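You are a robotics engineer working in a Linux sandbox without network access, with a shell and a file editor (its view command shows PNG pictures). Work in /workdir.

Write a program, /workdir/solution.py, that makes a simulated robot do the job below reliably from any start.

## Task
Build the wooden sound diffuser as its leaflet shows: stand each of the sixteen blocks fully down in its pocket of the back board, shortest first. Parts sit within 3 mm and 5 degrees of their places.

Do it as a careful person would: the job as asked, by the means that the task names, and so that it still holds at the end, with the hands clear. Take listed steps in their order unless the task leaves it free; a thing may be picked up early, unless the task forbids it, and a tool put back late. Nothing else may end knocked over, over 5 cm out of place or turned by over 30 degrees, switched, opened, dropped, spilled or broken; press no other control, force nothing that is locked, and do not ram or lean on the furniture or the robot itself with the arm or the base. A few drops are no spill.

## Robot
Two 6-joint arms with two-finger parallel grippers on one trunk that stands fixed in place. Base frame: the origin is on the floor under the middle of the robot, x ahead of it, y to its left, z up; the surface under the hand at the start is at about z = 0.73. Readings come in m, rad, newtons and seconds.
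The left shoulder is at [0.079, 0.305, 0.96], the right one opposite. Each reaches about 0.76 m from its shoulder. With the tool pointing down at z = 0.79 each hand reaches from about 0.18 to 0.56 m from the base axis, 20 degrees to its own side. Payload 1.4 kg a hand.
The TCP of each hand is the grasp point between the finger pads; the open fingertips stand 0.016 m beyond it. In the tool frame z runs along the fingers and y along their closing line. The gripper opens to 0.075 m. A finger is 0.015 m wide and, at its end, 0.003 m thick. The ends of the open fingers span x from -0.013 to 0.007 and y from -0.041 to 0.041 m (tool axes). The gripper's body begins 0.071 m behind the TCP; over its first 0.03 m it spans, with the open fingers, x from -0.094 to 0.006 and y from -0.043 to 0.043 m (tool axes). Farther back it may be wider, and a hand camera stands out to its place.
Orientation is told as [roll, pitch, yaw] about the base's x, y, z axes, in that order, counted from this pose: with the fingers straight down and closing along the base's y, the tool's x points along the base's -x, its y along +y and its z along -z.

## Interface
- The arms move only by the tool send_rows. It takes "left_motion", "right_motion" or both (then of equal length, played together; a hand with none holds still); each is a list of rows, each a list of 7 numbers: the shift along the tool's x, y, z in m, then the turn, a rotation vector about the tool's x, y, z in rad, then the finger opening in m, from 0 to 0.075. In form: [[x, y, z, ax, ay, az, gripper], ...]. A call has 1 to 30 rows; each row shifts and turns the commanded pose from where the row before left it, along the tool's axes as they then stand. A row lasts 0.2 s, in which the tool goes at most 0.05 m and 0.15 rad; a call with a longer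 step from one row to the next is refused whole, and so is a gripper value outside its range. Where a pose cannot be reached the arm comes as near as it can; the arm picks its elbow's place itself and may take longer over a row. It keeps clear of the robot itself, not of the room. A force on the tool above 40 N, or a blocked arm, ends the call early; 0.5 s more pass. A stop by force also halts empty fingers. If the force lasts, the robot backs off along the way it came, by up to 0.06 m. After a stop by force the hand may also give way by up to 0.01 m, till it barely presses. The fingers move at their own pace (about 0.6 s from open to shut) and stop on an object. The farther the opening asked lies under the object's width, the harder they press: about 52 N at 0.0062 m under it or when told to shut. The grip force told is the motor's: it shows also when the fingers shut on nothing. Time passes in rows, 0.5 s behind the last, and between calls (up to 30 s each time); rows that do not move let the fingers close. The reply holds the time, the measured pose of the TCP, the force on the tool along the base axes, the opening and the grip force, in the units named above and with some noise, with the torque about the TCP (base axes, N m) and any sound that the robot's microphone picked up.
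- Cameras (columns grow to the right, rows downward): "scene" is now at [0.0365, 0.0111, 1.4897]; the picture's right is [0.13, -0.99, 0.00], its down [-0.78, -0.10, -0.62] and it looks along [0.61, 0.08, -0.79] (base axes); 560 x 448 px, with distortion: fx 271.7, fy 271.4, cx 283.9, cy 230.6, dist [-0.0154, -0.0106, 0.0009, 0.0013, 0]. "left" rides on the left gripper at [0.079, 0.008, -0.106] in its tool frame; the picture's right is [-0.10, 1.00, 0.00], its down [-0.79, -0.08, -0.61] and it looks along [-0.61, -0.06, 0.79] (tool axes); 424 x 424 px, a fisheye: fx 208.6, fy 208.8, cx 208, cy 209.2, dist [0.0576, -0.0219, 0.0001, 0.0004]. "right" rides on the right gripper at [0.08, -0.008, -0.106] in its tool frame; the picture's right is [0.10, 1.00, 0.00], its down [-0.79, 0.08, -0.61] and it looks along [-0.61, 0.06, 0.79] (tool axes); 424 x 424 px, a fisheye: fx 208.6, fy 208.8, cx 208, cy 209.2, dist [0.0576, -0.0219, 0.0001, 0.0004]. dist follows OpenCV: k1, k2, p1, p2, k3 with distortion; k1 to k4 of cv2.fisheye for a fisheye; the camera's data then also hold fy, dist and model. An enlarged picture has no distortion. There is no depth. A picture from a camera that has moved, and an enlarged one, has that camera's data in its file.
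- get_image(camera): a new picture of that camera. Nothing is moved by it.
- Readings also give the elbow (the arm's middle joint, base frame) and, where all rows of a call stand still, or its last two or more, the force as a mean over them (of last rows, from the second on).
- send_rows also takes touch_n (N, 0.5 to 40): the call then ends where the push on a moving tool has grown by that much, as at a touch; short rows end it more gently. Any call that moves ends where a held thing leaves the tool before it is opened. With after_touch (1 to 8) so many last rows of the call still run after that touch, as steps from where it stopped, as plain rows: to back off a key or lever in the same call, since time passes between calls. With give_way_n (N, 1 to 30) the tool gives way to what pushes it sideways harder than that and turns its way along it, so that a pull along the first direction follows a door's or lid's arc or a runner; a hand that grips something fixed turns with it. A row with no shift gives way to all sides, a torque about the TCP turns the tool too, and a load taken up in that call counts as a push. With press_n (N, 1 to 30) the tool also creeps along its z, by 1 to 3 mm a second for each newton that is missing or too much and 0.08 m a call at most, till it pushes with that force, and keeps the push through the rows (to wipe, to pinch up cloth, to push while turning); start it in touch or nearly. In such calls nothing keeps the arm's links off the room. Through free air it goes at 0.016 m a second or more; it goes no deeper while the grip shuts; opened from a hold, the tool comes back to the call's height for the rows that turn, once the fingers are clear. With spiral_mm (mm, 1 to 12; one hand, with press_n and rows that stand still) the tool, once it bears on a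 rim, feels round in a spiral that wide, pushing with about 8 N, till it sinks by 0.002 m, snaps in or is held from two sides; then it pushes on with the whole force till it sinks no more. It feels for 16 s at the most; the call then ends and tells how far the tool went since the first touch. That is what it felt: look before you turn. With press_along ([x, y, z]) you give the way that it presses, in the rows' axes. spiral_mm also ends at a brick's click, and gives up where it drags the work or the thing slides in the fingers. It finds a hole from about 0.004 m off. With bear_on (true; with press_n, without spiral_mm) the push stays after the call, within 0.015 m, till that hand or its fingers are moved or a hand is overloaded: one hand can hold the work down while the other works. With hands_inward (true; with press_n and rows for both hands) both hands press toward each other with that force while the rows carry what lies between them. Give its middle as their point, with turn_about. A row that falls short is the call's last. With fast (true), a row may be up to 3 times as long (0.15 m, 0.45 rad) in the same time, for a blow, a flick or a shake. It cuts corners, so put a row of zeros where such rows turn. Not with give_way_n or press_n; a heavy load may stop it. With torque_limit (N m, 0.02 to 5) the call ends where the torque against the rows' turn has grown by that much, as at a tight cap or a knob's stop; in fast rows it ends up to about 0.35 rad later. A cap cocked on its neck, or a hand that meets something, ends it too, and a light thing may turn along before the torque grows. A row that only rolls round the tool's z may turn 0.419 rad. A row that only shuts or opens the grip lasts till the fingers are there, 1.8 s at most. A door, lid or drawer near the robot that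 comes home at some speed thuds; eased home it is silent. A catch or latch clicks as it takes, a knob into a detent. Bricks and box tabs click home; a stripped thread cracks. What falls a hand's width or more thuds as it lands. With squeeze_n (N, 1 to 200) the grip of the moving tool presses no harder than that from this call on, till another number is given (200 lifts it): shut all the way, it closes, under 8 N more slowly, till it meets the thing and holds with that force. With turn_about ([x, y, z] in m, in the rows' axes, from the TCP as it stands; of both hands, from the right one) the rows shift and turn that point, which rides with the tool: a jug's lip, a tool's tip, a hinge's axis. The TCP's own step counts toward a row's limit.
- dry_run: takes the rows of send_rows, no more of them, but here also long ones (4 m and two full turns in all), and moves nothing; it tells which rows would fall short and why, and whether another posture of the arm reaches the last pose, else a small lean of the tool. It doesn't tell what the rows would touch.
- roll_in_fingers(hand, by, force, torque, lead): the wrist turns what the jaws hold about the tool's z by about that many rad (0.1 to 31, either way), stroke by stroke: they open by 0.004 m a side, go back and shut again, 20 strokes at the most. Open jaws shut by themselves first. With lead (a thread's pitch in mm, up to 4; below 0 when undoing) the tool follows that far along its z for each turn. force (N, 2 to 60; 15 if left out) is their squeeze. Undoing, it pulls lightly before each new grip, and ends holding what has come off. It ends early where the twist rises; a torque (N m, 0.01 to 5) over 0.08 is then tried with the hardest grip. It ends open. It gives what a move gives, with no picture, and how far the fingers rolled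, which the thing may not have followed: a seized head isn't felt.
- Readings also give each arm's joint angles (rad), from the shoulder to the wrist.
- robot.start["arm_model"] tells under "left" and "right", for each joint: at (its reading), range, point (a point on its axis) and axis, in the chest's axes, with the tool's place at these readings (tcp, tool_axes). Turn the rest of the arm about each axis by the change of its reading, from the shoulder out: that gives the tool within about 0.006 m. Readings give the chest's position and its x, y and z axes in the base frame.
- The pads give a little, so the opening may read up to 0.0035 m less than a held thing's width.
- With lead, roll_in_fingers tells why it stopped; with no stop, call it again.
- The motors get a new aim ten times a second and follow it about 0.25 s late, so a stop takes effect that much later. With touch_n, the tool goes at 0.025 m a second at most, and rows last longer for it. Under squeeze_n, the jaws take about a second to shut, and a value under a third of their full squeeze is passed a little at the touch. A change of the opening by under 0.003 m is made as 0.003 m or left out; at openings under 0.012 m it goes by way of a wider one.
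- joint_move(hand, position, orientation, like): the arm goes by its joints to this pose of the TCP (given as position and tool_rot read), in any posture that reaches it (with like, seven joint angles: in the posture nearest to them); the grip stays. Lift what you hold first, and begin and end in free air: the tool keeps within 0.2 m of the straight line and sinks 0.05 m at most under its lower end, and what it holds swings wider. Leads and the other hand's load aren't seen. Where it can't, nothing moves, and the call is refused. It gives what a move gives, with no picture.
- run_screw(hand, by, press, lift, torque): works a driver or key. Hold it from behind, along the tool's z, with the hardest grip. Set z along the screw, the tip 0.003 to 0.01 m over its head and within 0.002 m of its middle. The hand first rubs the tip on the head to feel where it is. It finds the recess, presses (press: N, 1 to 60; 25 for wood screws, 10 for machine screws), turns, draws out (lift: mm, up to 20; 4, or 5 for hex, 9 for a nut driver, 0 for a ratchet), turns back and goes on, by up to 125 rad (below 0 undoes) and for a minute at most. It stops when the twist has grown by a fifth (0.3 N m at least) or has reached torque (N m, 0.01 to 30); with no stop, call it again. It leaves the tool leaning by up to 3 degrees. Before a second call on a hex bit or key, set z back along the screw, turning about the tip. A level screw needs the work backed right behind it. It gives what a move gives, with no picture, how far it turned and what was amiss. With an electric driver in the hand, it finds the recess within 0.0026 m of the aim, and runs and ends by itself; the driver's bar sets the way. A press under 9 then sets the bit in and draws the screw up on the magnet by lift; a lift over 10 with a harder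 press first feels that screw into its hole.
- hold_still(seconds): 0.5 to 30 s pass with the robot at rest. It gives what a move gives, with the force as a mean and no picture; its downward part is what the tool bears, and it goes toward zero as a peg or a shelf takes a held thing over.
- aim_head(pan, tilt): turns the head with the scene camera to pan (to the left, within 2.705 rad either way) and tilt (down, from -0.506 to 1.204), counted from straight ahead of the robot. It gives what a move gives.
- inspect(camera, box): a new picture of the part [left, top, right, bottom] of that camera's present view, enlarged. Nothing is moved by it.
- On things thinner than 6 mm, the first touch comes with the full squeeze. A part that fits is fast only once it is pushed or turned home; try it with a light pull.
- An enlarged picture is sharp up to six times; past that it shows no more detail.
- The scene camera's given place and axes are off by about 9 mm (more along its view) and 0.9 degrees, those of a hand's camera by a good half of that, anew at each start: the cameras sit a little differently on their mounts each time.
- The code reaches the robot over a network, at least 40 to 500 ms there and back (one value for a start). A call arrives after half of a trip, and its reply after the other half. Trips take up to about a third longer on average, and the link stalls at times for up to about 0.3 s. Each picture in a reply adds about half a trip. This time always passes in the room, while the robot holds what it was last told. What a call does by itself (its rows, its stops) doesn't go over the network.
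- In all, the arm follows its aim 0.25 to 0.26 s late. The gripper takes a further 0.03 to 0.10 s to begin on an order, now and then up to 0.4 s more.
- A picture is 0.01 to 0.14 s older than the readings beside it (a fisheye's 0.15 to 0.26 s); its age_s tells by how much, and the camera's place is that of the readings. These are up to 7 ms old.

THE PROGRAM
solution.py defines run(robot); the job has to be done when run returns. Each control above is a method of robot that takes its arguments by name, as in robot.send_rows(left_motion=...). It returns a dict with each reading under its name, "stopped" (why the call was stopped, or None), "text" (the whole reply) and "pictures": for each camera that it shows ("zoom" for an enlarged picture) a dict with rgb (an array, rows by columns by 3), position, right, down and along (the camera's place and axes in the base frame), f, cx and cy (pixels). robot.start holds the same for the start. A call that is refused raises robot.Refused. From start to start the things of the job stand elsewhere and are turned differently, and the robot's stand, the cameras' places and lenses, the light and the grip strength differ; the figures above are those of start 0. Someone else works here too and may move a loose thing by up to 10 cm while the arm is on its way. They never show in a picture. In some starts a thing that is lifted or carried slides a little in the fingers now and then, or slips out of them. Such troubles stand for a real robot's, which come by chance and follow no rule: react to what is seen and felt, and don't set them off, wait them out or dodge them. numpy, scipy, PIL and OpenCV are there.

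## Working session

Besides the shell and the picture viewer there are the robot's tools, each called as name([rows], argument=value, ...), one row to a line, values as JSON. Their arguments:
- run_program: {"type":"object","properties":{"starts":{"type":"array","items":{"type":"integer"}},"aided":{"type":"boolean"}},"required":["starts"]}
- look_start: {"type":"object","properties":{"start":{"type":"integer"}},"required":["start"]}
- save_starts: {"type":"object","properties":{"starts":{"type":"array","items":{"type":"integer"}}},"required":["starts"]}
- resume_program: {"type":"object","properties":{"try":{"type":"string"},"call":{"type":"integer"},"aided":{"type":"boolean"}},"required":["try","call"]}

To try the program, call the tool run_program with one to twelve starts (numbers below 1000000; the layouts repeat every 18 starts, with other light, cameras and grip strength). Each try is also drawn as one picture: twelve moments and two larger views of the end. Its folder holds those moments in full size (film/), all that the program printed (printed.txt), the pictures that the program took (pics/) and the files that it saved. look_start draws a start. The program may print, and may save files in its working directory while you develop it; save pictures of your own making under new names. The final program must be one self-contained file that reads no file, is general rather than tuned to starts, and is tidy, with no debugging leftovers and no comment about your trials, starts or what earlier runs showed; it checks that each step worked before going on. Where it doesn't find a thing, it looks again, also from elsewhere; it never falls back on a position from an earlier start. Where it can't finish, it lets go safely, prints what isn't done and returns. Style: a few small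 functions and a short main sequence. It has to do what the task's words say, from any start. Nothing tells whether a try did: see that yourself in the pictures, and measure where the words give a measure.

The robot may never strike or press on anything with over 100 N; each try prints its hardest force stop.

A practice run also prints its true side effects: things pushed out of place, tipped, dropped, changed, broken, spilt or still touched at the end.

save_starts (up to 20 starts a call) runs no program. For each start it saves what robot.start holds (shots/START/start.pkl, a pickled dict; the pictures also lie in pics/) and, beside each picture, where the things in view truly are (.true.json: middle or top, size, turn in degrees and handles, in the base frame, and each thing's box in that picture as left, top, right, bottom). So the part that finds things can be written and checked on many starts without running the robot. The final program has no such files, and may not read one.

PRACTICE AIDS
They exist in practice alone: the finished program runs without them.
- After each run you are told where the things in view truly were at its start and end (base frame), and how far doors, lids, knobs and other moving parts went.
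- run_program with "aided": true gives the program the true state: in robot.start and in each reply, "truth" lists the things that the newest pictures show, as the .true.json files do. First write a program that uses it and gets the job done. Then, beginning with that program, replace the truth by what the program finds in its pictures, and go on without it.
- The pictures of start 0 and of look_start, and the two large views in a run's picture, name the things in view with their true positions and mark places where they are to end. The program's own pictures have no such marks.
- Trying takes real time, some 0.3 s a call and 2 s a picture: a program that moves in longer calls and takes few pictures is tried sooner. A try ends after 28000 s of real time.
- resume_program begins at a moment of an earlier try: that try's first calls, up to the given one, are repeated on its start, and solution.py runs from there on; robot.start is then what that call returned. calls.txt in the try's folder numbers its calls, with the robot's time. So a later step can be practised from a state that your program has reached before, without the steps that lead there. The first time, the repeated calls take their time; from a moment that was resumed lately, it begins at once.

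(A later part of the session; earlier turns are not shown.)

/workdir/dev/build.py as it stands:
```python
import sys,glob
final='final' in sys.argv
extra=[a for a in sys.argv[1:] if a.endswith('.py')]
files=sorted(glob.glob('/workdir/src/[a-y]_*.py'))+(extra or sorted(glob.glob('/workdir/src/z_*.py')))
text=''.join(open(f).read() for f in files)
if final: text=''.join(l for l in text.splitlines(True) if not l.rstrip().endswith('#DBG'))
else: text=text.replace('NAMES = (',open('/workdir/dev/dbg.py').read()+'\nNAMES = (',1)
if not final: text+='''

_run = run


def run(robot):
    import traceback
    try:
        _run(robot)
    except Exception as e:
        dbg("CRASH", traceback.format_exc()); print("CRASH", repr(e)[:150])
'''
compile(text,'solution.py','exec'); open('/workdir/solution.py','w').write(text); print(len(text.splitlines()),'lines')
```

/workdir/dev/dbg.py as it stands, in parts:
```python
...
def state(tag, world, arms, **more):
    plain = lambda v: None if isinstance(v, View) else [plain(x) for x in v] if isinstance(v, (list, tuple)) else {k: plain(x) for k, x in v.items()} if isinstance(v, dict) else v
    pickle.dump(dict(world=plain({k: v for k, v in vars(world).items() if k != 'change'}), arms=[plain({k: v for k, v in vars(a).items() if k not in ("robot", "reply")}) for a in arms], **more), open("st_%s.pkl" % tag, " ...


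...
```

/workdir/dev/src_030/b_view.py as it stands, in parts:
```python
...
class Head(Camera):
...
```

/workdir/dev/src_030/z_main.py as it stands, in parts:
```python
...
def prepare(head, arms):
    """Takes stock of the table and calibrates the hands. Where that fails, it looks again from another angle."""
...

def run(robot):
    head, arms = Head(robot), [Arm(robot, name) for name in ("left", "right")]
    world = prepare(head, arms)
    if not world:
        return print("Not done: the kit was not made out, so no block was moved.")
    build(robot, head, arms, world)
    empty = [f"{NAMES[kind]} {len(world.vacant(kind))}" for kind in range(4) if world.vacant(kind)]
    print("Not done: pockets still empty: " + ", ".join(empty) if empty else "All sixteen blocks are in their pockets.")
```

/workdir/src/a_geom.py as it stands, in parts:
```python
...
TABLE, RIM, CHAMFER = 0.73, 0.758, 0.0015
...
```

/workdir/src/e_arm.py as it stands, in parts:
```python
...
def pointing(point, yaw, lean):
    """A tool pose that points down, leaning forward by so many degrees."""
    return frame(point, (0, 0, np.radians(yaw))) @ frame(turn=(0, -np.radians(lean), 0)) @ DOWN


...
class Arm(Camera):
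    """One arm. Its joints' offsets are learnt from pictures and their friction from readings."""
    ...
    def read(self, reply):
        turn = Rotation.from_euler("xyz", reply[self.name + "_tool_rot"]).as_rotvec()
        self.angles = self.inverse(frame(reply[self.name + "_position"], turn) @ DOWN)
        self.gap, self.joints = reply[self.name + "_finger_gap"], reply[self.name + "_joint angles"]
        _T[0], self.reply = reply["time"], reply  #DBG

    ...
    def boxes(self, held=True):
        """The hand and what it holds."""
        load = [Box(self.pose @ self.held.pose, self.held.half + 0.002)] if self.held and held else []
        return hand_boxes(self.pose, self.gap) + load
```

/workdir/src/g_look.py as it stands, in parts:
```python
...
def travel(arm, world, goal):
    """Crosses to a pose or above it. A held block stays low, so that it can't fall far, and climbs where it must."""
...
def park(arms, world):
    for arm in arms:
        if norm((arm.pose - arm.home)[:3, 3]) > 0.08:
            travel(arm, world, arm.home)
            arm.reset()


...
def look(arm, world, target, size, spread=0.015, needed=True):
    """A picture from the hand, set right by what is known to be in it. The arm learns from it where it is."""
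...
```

View /workdir/dev/z.png

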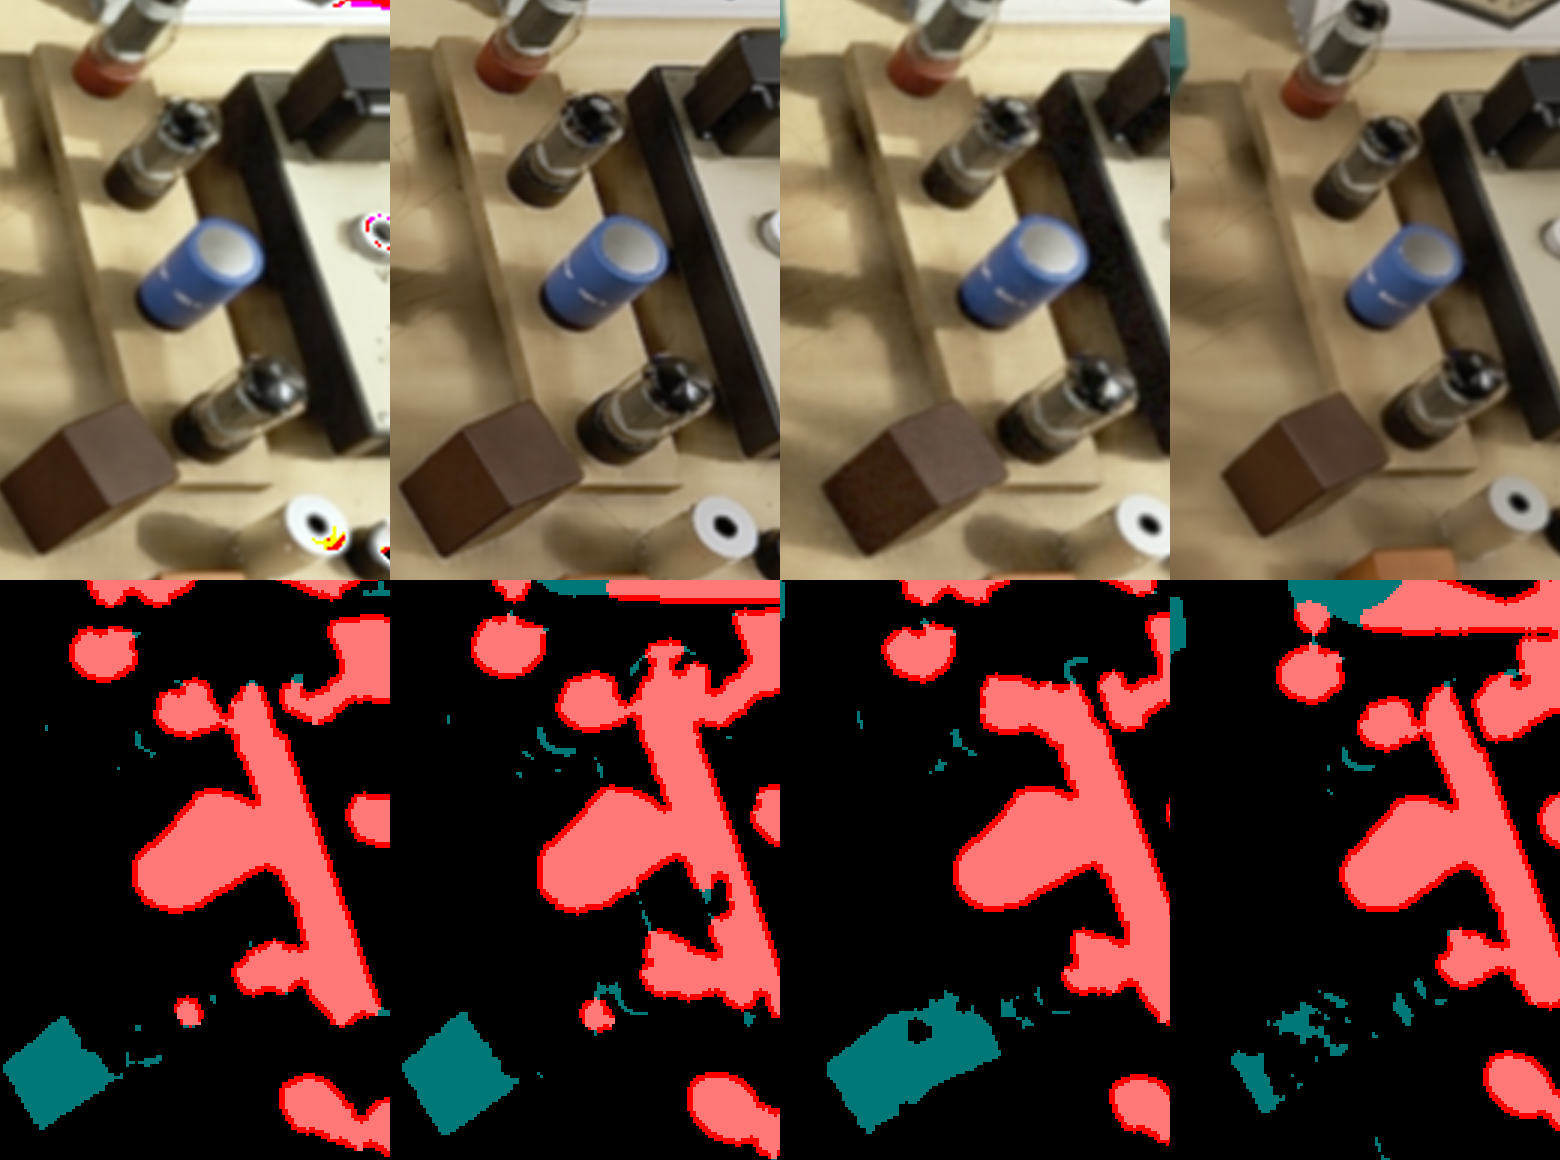

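```bash
cd /workdir; cat dev/z_ex11.py | head -20; python - <<'E'
s=open('/workdir/src/z_main.py').read()
s=s[:s.index('def run(robot)')]+'''def run(robot):
    head, arms = Head(robot), [Arm(robot, name) for name in ("left", "right")]
    world = prepare(head, arms)
    out = []
    for arm in arms:
        for x, z, lean in ((0.31, 1.0, 15), (0.33, 1.06, 15)):
            for y in (0.47, 0.41, 0.35):
                travel(arm, world, pointing((x, y * arm.side, z), 0, lean))
                v = look(arm, world, np.array((0.36, (y - 0.04) * arm.side, TABLE)), 150, needed=False)
                out.append((arm.name, v.n, v.pose, arm.gains, [tuple(b) for b in arm.boxes()], v.score))
        park(arms, world)
    state("end", world, arms, views=out)
'''
open('/workdir/dev/z_ex12.py','w').write(s)
E
python dev/build.py dev/z_ex12.py
```

```text
def run(robot):
    import re
    arm = Arm(robot, "right")
    arm.follow(arm.reach(pointing((0.34, -0.3, 0.95), 0, 0))[None], 0.15)
    arm.grip(0.06)
    start, out = arm.forward(arm.aims), open("dry.txt", "w")
    for yaw, lean, opening in ((0, -15, .06), (0, -5, .06), (0, 3, .06), (0, 10, .06), (0, 15, .06), (4, 3, .06), (-4, 3, .06), (45, -35, .072), (45, -25, .072), (45, -45, .072)):
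        for y in (-0.358, -0.373, -0.388):
            line = []
            for x in (0.168, 0.176, 0.184, 0.192, 0.2):
                goal = pointing((x, y, 0.783), yaw, lean)
                poses = [start, frame((0.09, 0, 0.08)) @ goal] + [backed(goal, r) for r in (0.07, 0.05, 0.035, 0.018, 0)]
                text = robot.dry_run(right_motion=[[*map(float, twist(inv(a) @ b)), opening] for a, b in zip(poses, poses[1:])])["text"]
                m = re.search(r"short: row ([\d, ]+) \(.*short by ([\d.]+) m", text)
                line.append("%-16s" % (m.group(1).replace(", ", "") + ":" + m.group(2) if m else "ok"))
            print(yaw, lean, y, *line, file=out, flush=True)
1661 lines
```

run_program(starts=[130,166,109,99], aided=true)

```text
start 130: the program ran to its end; ended at 64 s after 49 calls; force stops 0; side effects: none; picture: runs/032_start130/film.png
truly, at the start (base frame, m): pale diffuser block middle [0.344, -0.193, 0.745], turned -12.0 degrees; pale diffuser block middle [0.474, 0.177, 0.745], turned 137.0 degrees; pale diffuser block middle [0.315, 0.114, 0.745], turned -38.0 degrees; pale diffuser block middle [0.476, -0.212, 0.745], turned -31.0 degrees; orange diffuser block middle [0.383, 0.12, 0.755], turned -91.0 degrees; orange diffuser block middle [0.182, -0.228, 0.755], turned -156.0 degrees; orange diffuser block middle [0.184, -0.373, 0.755], turned 0.0 degrees; orange diffuser block middle [0.488, 0.01, 0.755], turned -90.0 degrees; teal diffuser block middle [0.477, -0.085, 0.765], turned 156.0 degrees; teal diffuser block middle [0.504, -0.301, 0.765], turned 82.0 degrees; teal diffuser block middle [0.253, -0.207, 0.765], turned -138.0 degrees; teal diffuser block middle [0.477, 0.094, 0.765], turned 132.0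 degrees; dark diffuser block middle [0.248, -0.331, 0.775], turned 111.0 degrees; dark diffuser block middle [0.387, 0.185, 0.775], turned -88.0 degrees; dark diffuser block middle [0.234, 0.143, 0.775], turned -19.0 degrees; dark diffuser block middle [0.411, -0.265, 0.775], turned -179.0 degrees
truly, at the end (base frame, m): pale diffuser block middle [0.344, -0.193, 0.745], turned -12.0 degrees; pale diffuser block middle [0.474, 0.177, 0.745], turned 137.0 degrees; pale diffuser block middle [0.315, 0.114, 0.745], turned -38.0 degrees; pale diffuser block middle [0.476, -0.212, 0.745], turned -31.0 degrees; orange diffuser block middle [0.383, 0.12, 0.755], turned -91.0 degrees; orange diffuser block middle [0.182, -0.228, 0.755], turned -156.0 degrees; orange diffuser block middle [0.184, -0.373, 0.755], turned 0.0 degrees; orange diffuser block middle [0.488, 0.01, 0.755], turned -90.0 degrees; teal diffuser block middle [0.477, -0.085, 0.765], turned 156.0 degrees; teal diffuser block middle [0.504, -0.301, 0.765], turned 82.0 degrees; teal diffuser block middle [0.253, -0.207, 0.765], turned -138.0 degrees; teal diffuser block middle [0.477, 0.094, 0.765], turned 132.0 degrees; dark diffuser block middle [0.248, -0.331, 0.775], turned 111.0 degrees; dark diffuser block middle [0.387, 0.185, 0.775], turned -88.0 degrees; dark diffuser block middle [0.234, 0.143, 0.775], turned -19.0 degrees; dark diffuser block middle [0.411, -0.265, 0.775], turned -179.0 degrees

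start 166: the program ran to its end; ended at 74 s after 49 calls; force stops 0; side effects: none; picture: runs/032_start166/film.png
truly, at the start (base frame, m): pale diffuser block middle [0.344, -0.193, 0.745], turned -12.0 degrees; pale diffuser block middle [0.474, 0.177, 0.745], turned 137.0 degrees; pale diffuser block middle [0.315, 0.114, 0.745], turned -38.0 degrees; pale diffuser block middle [0.476, -0.212, 0.745], turned -31.0 degrees; orange diffuser block middle [0.383, 0.12, 0.755], turned -91.0 degrees; orange diffuser block middle [0.182, -0.228, 0.755], turned -156.0 degrees; orange diffuser block middle [0.185, -0.373, 0.755], turned 0.0 degrees; orange diffuser block middle [0.488, 0.011, 0.755], turned -90.0 degrees; teal diffuser block middle [0.477, -0.085, 0.765], turned 156.0 degrees; teal diffuser block middle [0.504, -0.301, 0.765], turned 82.0 degrees; teal diffuser block middle [0.253, -0.206, 0.765], turned -138.0 degrees; teal diffuser block middle [0.477, 0.094, 0.765], turned 132.0 degrees; dark diffuser block middle [0.248, -0.331, 0.775], turned 111.0 degrees; dark diffuser block middle [0.387, 0.185, 0.775], turned -88.0 degrees; dark diffuser block middle [0.234, 0.143, 0.775], turned -19.0 degrees; dark diffuser block middle [0.411, -0.264, 0.775], turned -179.0 degrees
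truly, at the end (base frame, m): pale diffuser block middle [0.344, -0.193, 0.745], turned -12.0 degrees; pale diffuser block middle [0.474, 0.177, 0.745], turned 137.0 degrees; pale diffuser block middle [0.315, 0.114, 0.745], turned -38.0 degrees; pale diffuser block middle [0.476, -0.212, 0.745], turned -31.0 degrees; orange diffuser block middle [0.383, 0.12, 0.755], turned -91.0 degrees; orange diffuser block middle [0.182, -0.228, 0.755], turned -156.0 degrees; orange diffuser block middle [0.185, -0.373, 0.755], turned 0.0 degrees; orange diffuser block middle [0.488, 0.011, 0.755], turned -90.0 degrees; teal diffuser block middle [0.477, -0.085, 0.765], turned 156.0 degrees; teal diffuser block middle [0.504, -0.301, 0.765], turned 82.0 degrees; teal diffuser block middle [0.253, -0.206, 0.765], turned -138.0 degrees; teal diffuser block middle [0.477, 0.094, 0.765], turned 132.0 degrees; dark diffuser block middle [0.248, -0.331, 0.775], turned 111.0 degrees; dark diffuser block middle [0.387, 0.185, 0.775], turned -88.0 degrees; dark diffuser block middle [0.234, 0.143, 0.775], turned -19.0 degrees; dark diffuser block middle [0.411, -0.264, 0.775], turned -179.0 degrees

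start 109: the program ran to its end; ended at 74 s after 49 calls; force stops 0; side effects: none; picture: runs/032_start109/film.png
truly, at the start (base frame, m): pale diffuser block middle [0.568, -0.334, 0.745], turned 166.0 degrees; pale diffuser block middle [0.431, 0.109, 0.745], turned -92.0 degrees; pale diffuser block middle [0.412, 0.19, 0.745], turned 89.0 degrees; pale diffuser block middle [0.594, -0.21, 0.745], turned -98.0 degrees; orange diffuser block middle [0.592, 0.147, 0.755], turned -146.0 degrees; orange diffuser block middle [0.304, -0.29, 0.755], turned -137.0 degrees; orange diffuser block middle [0.519, -0.205, 0.755], turned 3.0 degrees; orange diffuser block middle [0.588, 0.033, 0.755], turned -59.0 degrees; teal diffuser block middle [0.456, -0.235, 0.765], turned -161.0 degrees; teal diffuser block middle [0.379, -0.21, 0.765], turned 20.0 degrees; teal diffuser block middle [0.293, -0.212, 0.765], turned -73.0 degrees; teal diffuser block middle [0.302, 0.122, 0.765], turned 1.0 degrees; dark diffuser block middle [0.422, -0.32, 0.775], turned 14.0 degrees; dark diffuser block middle [0.362, 0.126, 0.775], turned 78.0 degrees; dark diffuser block middle [0.493, 0.133, 0.775], turned 8.0 degrees; dark diffuser block middle [0.567, -0.086, 0.775], turned -100.0 degrees
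truly, at the end (base frame, m): pale diffuser block middle [0.568, -0.334, 0.745], turned 166.0 degrees; pale diffuser block middle [0.431, 0.109, 0.745], turned -92.0 degrees; pale diffuser block middle [0.412, 0.19, 0.745], turned 89.0 degrees; pale diffuser block middle [0.594, -0.21, 0.745], turned -98.0 degrees; orange diffuser block middle [0.592, 0.147, 0.755], turned -146.0 degrees; orange diffuser block middle [0.304, -0.29, 0.755], turned -137.0 degrees; orange diffuser block middle [0.519, -0.205, 0.755], turned 3.0 degrees; orange diffuser block middle [0.588, 0.033, 0.755], turned -59.0 degrees; teal diffuser block middle [0.456, -0.235, 0.765], turned -161.0 degrees; teal diffuser block middle [0.379, -0.21, 0.765], turned 20.0 degrees; teal diffuser block middle [0.293, -0.212, 0.765], turned -73.0 degrees; teal diffuser block middle [0.302, 0.122, 0.765], turned 1.0 degrees; dark diffuser block middle [0.422, -0.32, 0.775], turned 14.0 degrees; dark diffuser block middle [0.362, 0.126, 0.775], turned 78.0 degrees; dark diffuser block middle [0.493, 0.133, 0.775], turned 8.0 degrees; dark diffuser block middle [0.567, -0.086, 0.775], turned -100.0 degrees

start 99: the program ran to its end; ended at 76 s after 49 calls; force stops 0; side effects: none; picture: runs/032_start99/film.png
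truly, at the start (base frame, m): pale diffuser block middle [0.629, -0.182, 0.745], turned 57.0 degrees; pale diffuser block middle [0.425, 0.113, 0.745], turned -79.0 degrees; pale diffuser block middle [0.336, 0.185, 0.745], turned 86.0 degrees; pale diffuser block middle [0.638, -0.107, 0.745], turned 40.0 degrees; orange diffuser block middle [0.318, 0.121, 0.755], turned 52.0 degrees; orange diffuser block middle [0.481, -0.291, 0.755], turned 84.0 degrees; orange diffuser block middle [0.542, -0.217, 0.755], turned -128.0 degrees; orange diffuser block middle [0.614, -0.021, 0.755], turned 3.0 degrees; teal diffuser block middle [0.487, 0.112, 0.765], turned -99.0 degrees; teal diffuser block middle [0.399, -0.216, 0.765], turned -173.0 degrees; teal diffuser block middle [0.4, -0.287, 0.765], turned -49.0 degrees; teal diffuser block middle [0.618, 0.071, 0.765], turned -172.0 degrees; dark diffuser block middle [0.466, -0.204, 0.775], turned -102.0 degrees; dark diffuser block middle [0.535, 0.202, 0.775], turned 13.0 degrees; dark diffuser block middle [0.405, 0.193, 0.775], turned 100.0 degrees; dark diffuser block middle [0.612, -0.305, 0.775], turned 87.0 degrees
truly, at the end (base frame, m): pale diffuser block middle [0.629, -0.182, 0.745], turned 57.0 degrees; pale diffuser block middle [0.425, 0.113, 0.745], turned -79.0 degrees; pale diffuser block middle [0.336, 0.185, 0.745], turned 86.0 degrees; pale diffuser block middle [0.638, -0.107, 0.745], turned 40.0 degrees; orange diffuser block middle [0.318, 0.121, 0.755], turned 52.0 degrees; orange diffuser block middle [0.481, -0.291, 0.755], turned 84.0 degrees; orange diffuser block middle [0.542, -0.217, 0.755], turned -128.0 degrees; orange diffuser block middle [0.614, -0.021, 0.755], turned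 3.0 degrees; teal diffuser block middle [0.487, 0.112, 0.765], turned -99.0 degrees; teal diffuser block middle [0.399, -0.216, 0.765], turned -173.0 degrees; teal diffuser block middle [0.4, -0.287, 0.765], turned -49.0 degrees; teal diffuser block middle [0.618, 0.071, 0.765], turned -172.0 degrees; dark diffuser block middle [0.466, -0.204, 0.775], turned -102.0 degrees; dark diffuser block middle [0.535, 0.202, 0.775], turned 13.0 degrees; dark diffuser block middle [0.405, 0.193, 0.775], turned 100.0 degrees; dark diffuser block middle [0.612, -0.305, 0.775], turned 87.0 degrees
```

```bash
cd /workdir; wc -l src/*
```

```text
  116 src/a_geom.py
  172 src/b_view.py
  215 src/c_things.py
  170 src/d_world.py
  218 src/e_arm.py
  221 src/f_plan.py
  211 src/g_look.py
  221 src/h_act.py
   54 src/z_main.py
 1598 total
```

```bash
cd /workdir; cat src/a_geom.py src/b_view.py
```

```text
"""Builds the skyline diffuser: sixteen blocks, shortest first, into the pockets that the leaflet shows."""
import contextlib
import copy
import functools
import itertools
from collections import namedtuple

import cv2
import numpy as np
from numpy.linalg import inv, norm
from scipy.optimize import linear_sum_assignment
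from scipy.spatial.transform import Rotation

NAMES = ("pale", "orange", "teal", "dark")
HEIGHTS = (0.03, 0.05, 0.07, 0.09)
WIDTH, PITCH, POCKET, BOARD_HALF, POCKET_DEPTH = 0.04, 0.045, 0.041, 0.104, 0.0125
TABLE, RIM, CHAMFER = 0.73, 0.758, 0.0015


class Mishap(Exception):
    """A step has not worked; the table has to be looked at anew."""


# ---------------------------------------------------------------- geometry

def frame(shift=(0, 0, 0), turn=(0, 0, 0)):
    """Poses (4 x 4, broadcast) from shifts and rotation vectors."""
    shift, turn = np.broadcast_arrays(np.array(shift, float), np.array(turn, float))
    pose = np.tile(np.eye(4), shift.shape[:-1] + (1, 1))
    pose[..., :3, :3] = Rotation.from_rotvec(turn.reshape(-1, 3).copy()).as_matrix().reshape(shift.shape + (3,))
    pose[..., :3, 3] = shift
    return pose


def twist(pose):
    return np.r_[pose[:3, 3], Rotation.from_matrix(pose[:3, :3]).as_rotvec()]


def apply(pose, points):
    """Every pose applied to every point."""
    moved = points.reshape(-1, 3) @ np.swapaxes(pose[..., :3, :3], -1, -2) + pose[..., None, :3, 3]
    return moved.reshape(pose.shape[:-2] + points.shape)


def grid(*axes):
    return np.stack(np.meshgrid(*axes, indexing="ij"), -1).reshape(-1, len(axes))


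def yawed(angles):
    return frame(turn=np.multiply.outer(angles, (0, 0, 1)))


def square(centre, half):
    corners = np.array([(-1, -1, 0), (1, -1, 0), (1, 1, 0), (-1, 1, 0)]) * half + centre
    return np.stack([corners, np.roll(corners, -1, 0)], 1)


def pieces(edges, count):
    """Cuts each edge into short pieces."""
    t = ((np.arange(count)[:, None] + (0.15, 0.85)) / count)[..., None]
    return (edges[:, None, None, 0] * (1 - t) + edges[:, None, None, 1] * t).reshape(-1, 2, 3)


def raised(poses, rise):
    return frame(np.multiply.outer(rise, (0, 0, 1))) @ poses


Box = namedtuple("Box", "pose half")
CORNERS = grid((-1, 1), (-1, 1), (-1, 1))
CUBE_EDGES = np.array([(a, b) for a, b in itertools.combinations(CORNERS, 2) if (a != b).sum() == 1])
DOWN = frame(turn=(0, np.pi, 0))
POCKETS = grid(np.linspace(1.5, -1.5, 4) * PITCH, np.linspace(1.5, -1.5, 4) * PITCH, [0])
RIM_EDGES = np.concatenate([pieces(square(centre, POCKET / 2), 3) for centre in POCKETS]
                           + [pieces(square(0, BOARD_HALF), 12)])
RIM_SIGNS = np.r_[np.ones(192), np.zeros(48)]
PLATE_EDGE, PLATE_TOP, PLATE_UNDERSIDE = 0.162, 0.86, 0.79
ROBOT_PLATE = Box(frame((PLATE_EDGE - 0.195, 0, PLATE_TOP - 0.035)), np.array((0.2, 0.4, 0.037)))
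CELL, MAP_CORNER, MAP_SHAPE = 0.002, np.array((0.1, -0.6)), (400, 520)


def grown(boxes, margin):
    return [Box(box.pose, box.half + margin) for box in boxes]


def inside(points, box):
    return (abs(apply(inv(box.pose), points)) < box.half).all(-1)


def disc(radius):
    return cv2.getStructuringElement(cv2.MORPH_ELLIPSE, (2 * int(radius) + 1,) * 2)


def cell_of(points):
    """The cells of a height map that lie under these points."""
    cells = np.clip(np.rint((points[..., :2] - MAP_CORNER) / CELL).astype(np.int32), 0, np.int32(MAP_SHAPE) - 1)
    return cells[..., 0], cells[..., 1]


def rule_out(cells, pose, radius):
    cv2.circle(cells, tuple(map(int, cell_of(pose[:3, 3])[::-1])), int(radius / CELL), 0, -1)


def stamp(heights, boxes):
    """Raises a height map to the tops of these boxes."""
    for box in boxes:
        for axis in np.nonzero(abs(box.pose[2, :3]) > 0.05)[0]:
            spans = [np.linspace(-half, half, int(1600 * half) + 2) for half in box.half]
            spans[axis] = [np.sign(box.pose[2, axis]) * box.half[axis]]
            points = apply(box.pose, grid(*spans))
            np.maximum.at(heights, cell_of(points), points[:, 2])
    return heights


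def shortfall(points, heights):
    """How far each set of points would have to rise to lie above a height map."""
    return (heights[cell_of(points)] - points[..., 2]).max(-1)


# ---------------------------------------------------------------- pictures

class View:
    """An enlarged picture with its camera's pose. The gains take the camera's cast out of its colours."""

    def __init__(self, picture, gains=1):
        rgb = cv2.GaussianBlur(picture["rgb"].astype(np.float32), (0, 0), 0.7)
        root = np.sqrt(rgb + 10)
        self.rgb, self.tone = rgb * np.float32(gains), 3 * root - 2 * root.mean(2, keepdims=True)
        self.focal, self.centre = picture["f"], np.array((picture["cx"], picture["cy"]))
        axes = Rotation.from_matrix(np.column_stack([picture[key] for key in ("right", "down", "along")]))
        self.pose = frame(picture["position"], axes.as_rotvec())

    def pixels(self, points):
        seen = apply(inv(self.pose), points)
        return self.centre + self.focal * seen[..., :2] / np.maximum(seen[..., 2:], 0.01)

    def sample(self, image, pixels):
        spots = pixels.reshape(-1, 2).astype(np.float32)
        padded = np.resize(spots, (len(spots) // 512 + 1, 512, 2))
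        values = cv2.remap(image, padded, None, cv2.INTER_LINEAR, borderMode=cv2.BORDER_CONSTANT)
        return values.reshape(-1, *image.shape[2:])[:len(spots)].reshape(pixels.shape[:-1] + image.shape[2:])

    def colours(self, points):
        return self.sample(self.rgb, self.pixels(points))

    def blank(self, image, boxes):
        """Clears the image where these boxes show."""
        for box in boxes:
            corners = apply(box.pose, CORNERS * (box.half + 0.002))
            if apply(inv(self.pose), corners)[:, 2].min() > 0.01:
                cv2.fillConvexPoly(image, cv2.convexHull(self.pixels(corners).clip(-9999, 9999).astype(np.int32)), 0)
        return image

    def shows(self, points, boxes=()):
        """Which points lie in the picture and behind none of the boxes."""
        pixels = self.pixels(points)
        shown = ((pixels > 3) & (pixels < np.array(self.rgb.shape[1::-1]) - 4)).all(-1)
        for box in boxes:
            back = inv(box.pose)
            eye = apply(back, self.pose[:3, 3])
            ray = apply(back, points) - eye + 1e-9
            one, other = (-box.half - eye) / ray, (box.half - eye) / ray
            enters, leaves = np.minimum(one, other).max(-1), np.maximum(one, other).min(-1)
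            shown &= (enters > leaves) | (enters > 1) | (leaves < 0)
        return shown

    def scale(self, point):
        """Pixels to a metre at that point."""
        return self.focal / norm(point - self.pose[:3, 3])

    def change(self, before):
        """How much each part of a fixed camera's picture has changed, from 0 to 1."""
        change = self.tone - before.tone
        change -= cv2.GaussianBlur(change, (0, 0), 0.035 * self.focal)
        change = norm(change, axis=2) / 3
        return np.clip(change - np.median(change), 0, 1)

    def scan(self, edges, poses, blur, weights=1.0, boxes=()):
        """How well the picture's edges run along the model's, for each of many poses."""
        gx, gy = (cv2.Sobel(self.tone, -1, *order, scale=0.125) for order in ((1, 0), (0, 1)))
        field = np.dstack([(gx * gx - gy * gy).sum(2), (2 * gx * gy).sum(2)])
        field /= (gx * gx + gy * gy).sum(2, keepdims=True) + 0.15
        field = cv2.GaussianBlur(self.blank(field, boxes), (0, 0), blur * self.scale(poses[:, :3, 3].mean(0)))
        scores = []
        for part in np.array_split(poses, len(poses) * len(edges) // 200000 + 1):
            ends = self.pixels(apply(part, edges))
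            along = (ends[:, :, 1] - ends[:, :, 0]) @ (1, 1j) + 1e-6
            scores.append(-(self.sample(field, ends.mean(2)) @ (1, 1j) * along.conj() / along).real)
        return (np.concatenate(scores) * weights).mean(1)

    def measure(self, edges, signs, reach):
        """The normal of each piece of edge, the nearest edge in the picture and its strength."""
        ends = self.pixels(edges)
        along = ends[:, 1] - ends[:, 0]
        normal = along[:, ::-1] * (-1, 1) / (norm(along, axis=1, keepdims=True) + 1e-9)
        steps = np.arange(-int(reach) - 3, int(reach) + 4)
        line = ends[:, None, 0] + np.linspace(0, 1, 7)[:, None] * along[:, None]
        profile = self.sample(self.tone, line[:, :, None] + steps[:, None] * normal[:, None, None]).mean(1)
        slope = profile[:, 2:] - profile[:, :-2]
        strength = norm(slope, axis=2) * np.where(slope.sum(2) * signs[:, None] >= 0, 1, 0.1)
        before, middle, after, steps = strength[:, :-2], strength[:, 1:-1], strength[:, 2:], steps[2:-2]
        merit = ((middle >= before) & (middle > after)) * np.minimum(middle, 1.5 + 0.2 * middle)
        best = np.arange(len(edges)), (merit * np.exp(-1.4 * (steps / reach) ** 2)).argmax(1)
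        bend = np.minimum(before + after - 2 * middle, -1e-6)
        offset = steps[best[1]] + np.clip(0.5 * (before - after) / bend, -0.5, 0.5)[best]
        return normal, ends.mean(1) + offset[:, None] * normal, merit[best]

    def fit(self, edges, pose, slack, reach, signs=0):
        """Draws the model's edges onto the picture's. Gives its pose and which of the pieces agree."""
        if not len(edges):
            return pose, np.zeros(0, bool)
        guess, middles, prior = pose, edges.mean(1), np.diag(1 / np.square(slack))
        for span in np.geomspace(max(reach * self.scale(apply(pose, middles.mean(0))), 2), 2, 5):
            normal, target, strength = self.measure(apply(pose, edges), signs + np.zeros(len(edges)), span)
            for _ in range(3):
                to_camera = inv(self.pose) @ pose
                seen = apply(to_camera, middles)
                miss = ((target - self.pixels(apply(pose, middles))) * normal).sum(1)
                rate = np.c_[normal, -(normal * seen[:, :2]).sum(1) / seen[:, 2]] * self.focal / seen[:, 2:]
                rate = rate @ to_camera[:3, :3]
                rate = np.c_[rate, np.cross(middles, rate)]
                weight = np.minimum(strength, 1) ** 2 / ((span / 4) ** 2 + miss ** 2 / 2)
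                step = np.linalg.solve(rate.T * weight @ rate + prior,
                                       rate.T @ (weight * miss) + prior @ twist(inv(pose) @ guess))
                pose = pose @ frame(step[:3], step[3:])
        return pose, (abs(miss) < 0.8 + 0.0003 * self.focal / seen[:, 2]) & (strength > 0.35)

    def locate(self, edges, poses, slack, reach, signs=0, boxes=()):
        """The pose in which a model fits best, from a coarse set of poses, and its share of agreeing edges."""
        fits = []
        for pose in poses[np.argsort(-self.scan(edges, poses, reach / 3))[:6]]:
            shown = self.shows(apply(pose, edges), boxes).all(1)
            pose, agree = self.fit(edges[shown], pose, slack, reach, (signs + np.zeros(len(edges)))[shown])
            fits.append((pose, agree.sum() / max(len(agree), len(edges) / 2)))
        return max(fits, key=lambda fit: fit[1])

    def register(self, edges, signs, centre, spread):
        """Corrects the camera's pose by edges whose place is known, if the picture bears them out."""
        if len(edges) < 12:
            return False
        shifts = np.linspace(-spread, spread, 2 * int(spread / 0.003) + 1)
        poses = frame(centre + grid(shifts, shifts, (-spread / 2, 0, spread / 2)))
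        pose, score = self.locate(edges - centre, poses, np.repeat((0.004, 0.012), 3), min(spread, 0.006), signs)
        self.score = score  #DBG
        if score > 0.4:
            self.pose = frame(centre) @ inv(pose) @ self.pose
        return score > 0.4


class Camera:
    """A camera whose pose is known as its eye."""

    def __init__(self, robot, name):
        self.robot, self.name, self.lens, self.gains = robot, name, robot.start["pictures"][name], 1

    def picture(self, target, size):
        """An enlarged picture, so many pixels to each side of a point."""
        x, y, z = apply(inv(self.eye), np.array(target))
        spread = 1 / z if self.name == "scene" else np.arctan2(np.hypot(x, y), z) / np.hypot(x, y)
        middle = (self.lens["cx"], self.lens["cy"]) + self.lens["f"] * spread * np.array((x, y))
        full = np.array(self.lens["rgb"].shape[1::-1])
        half = size * full / full[0]
        middle = np.clip(middle, half, full - half)
        reply = self.robot.inspect(camera=self.name, box=[int(edge) for edge in np.r_[middle - half, middle + half]])
        keep(self.name, reply)  #DBG
        view = View(reply["pictures"]["zoom"], self.gains)
        view.pose = self.eye
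        view.n = _N[0]  #DBG
        return view

    def boxes(self):
        return []

    def close_up(self, target):
        return self.picture(target, np.clip(0.11 * self.lens["f"] / norm(target - self.eye[:3, 3]), 48, 150))


class Head(Camera):
    def __init__(self, robot):
        super().__init__(robot, "scene")
        self.eye = None

    def aim(self, pan, tilt):
        self.robot.aim_head(pan=pan, tilt=tilt)
        self.eye = View(self.robot.get_image(camera="scene")["pictures"]["scene"]).pose


def placings(xs, ys, z, yaws):
    return (frame(grid(xs, ys, [z]))[:, None] @ yawed(yaws)).reshape(-1, 4, 4)
```

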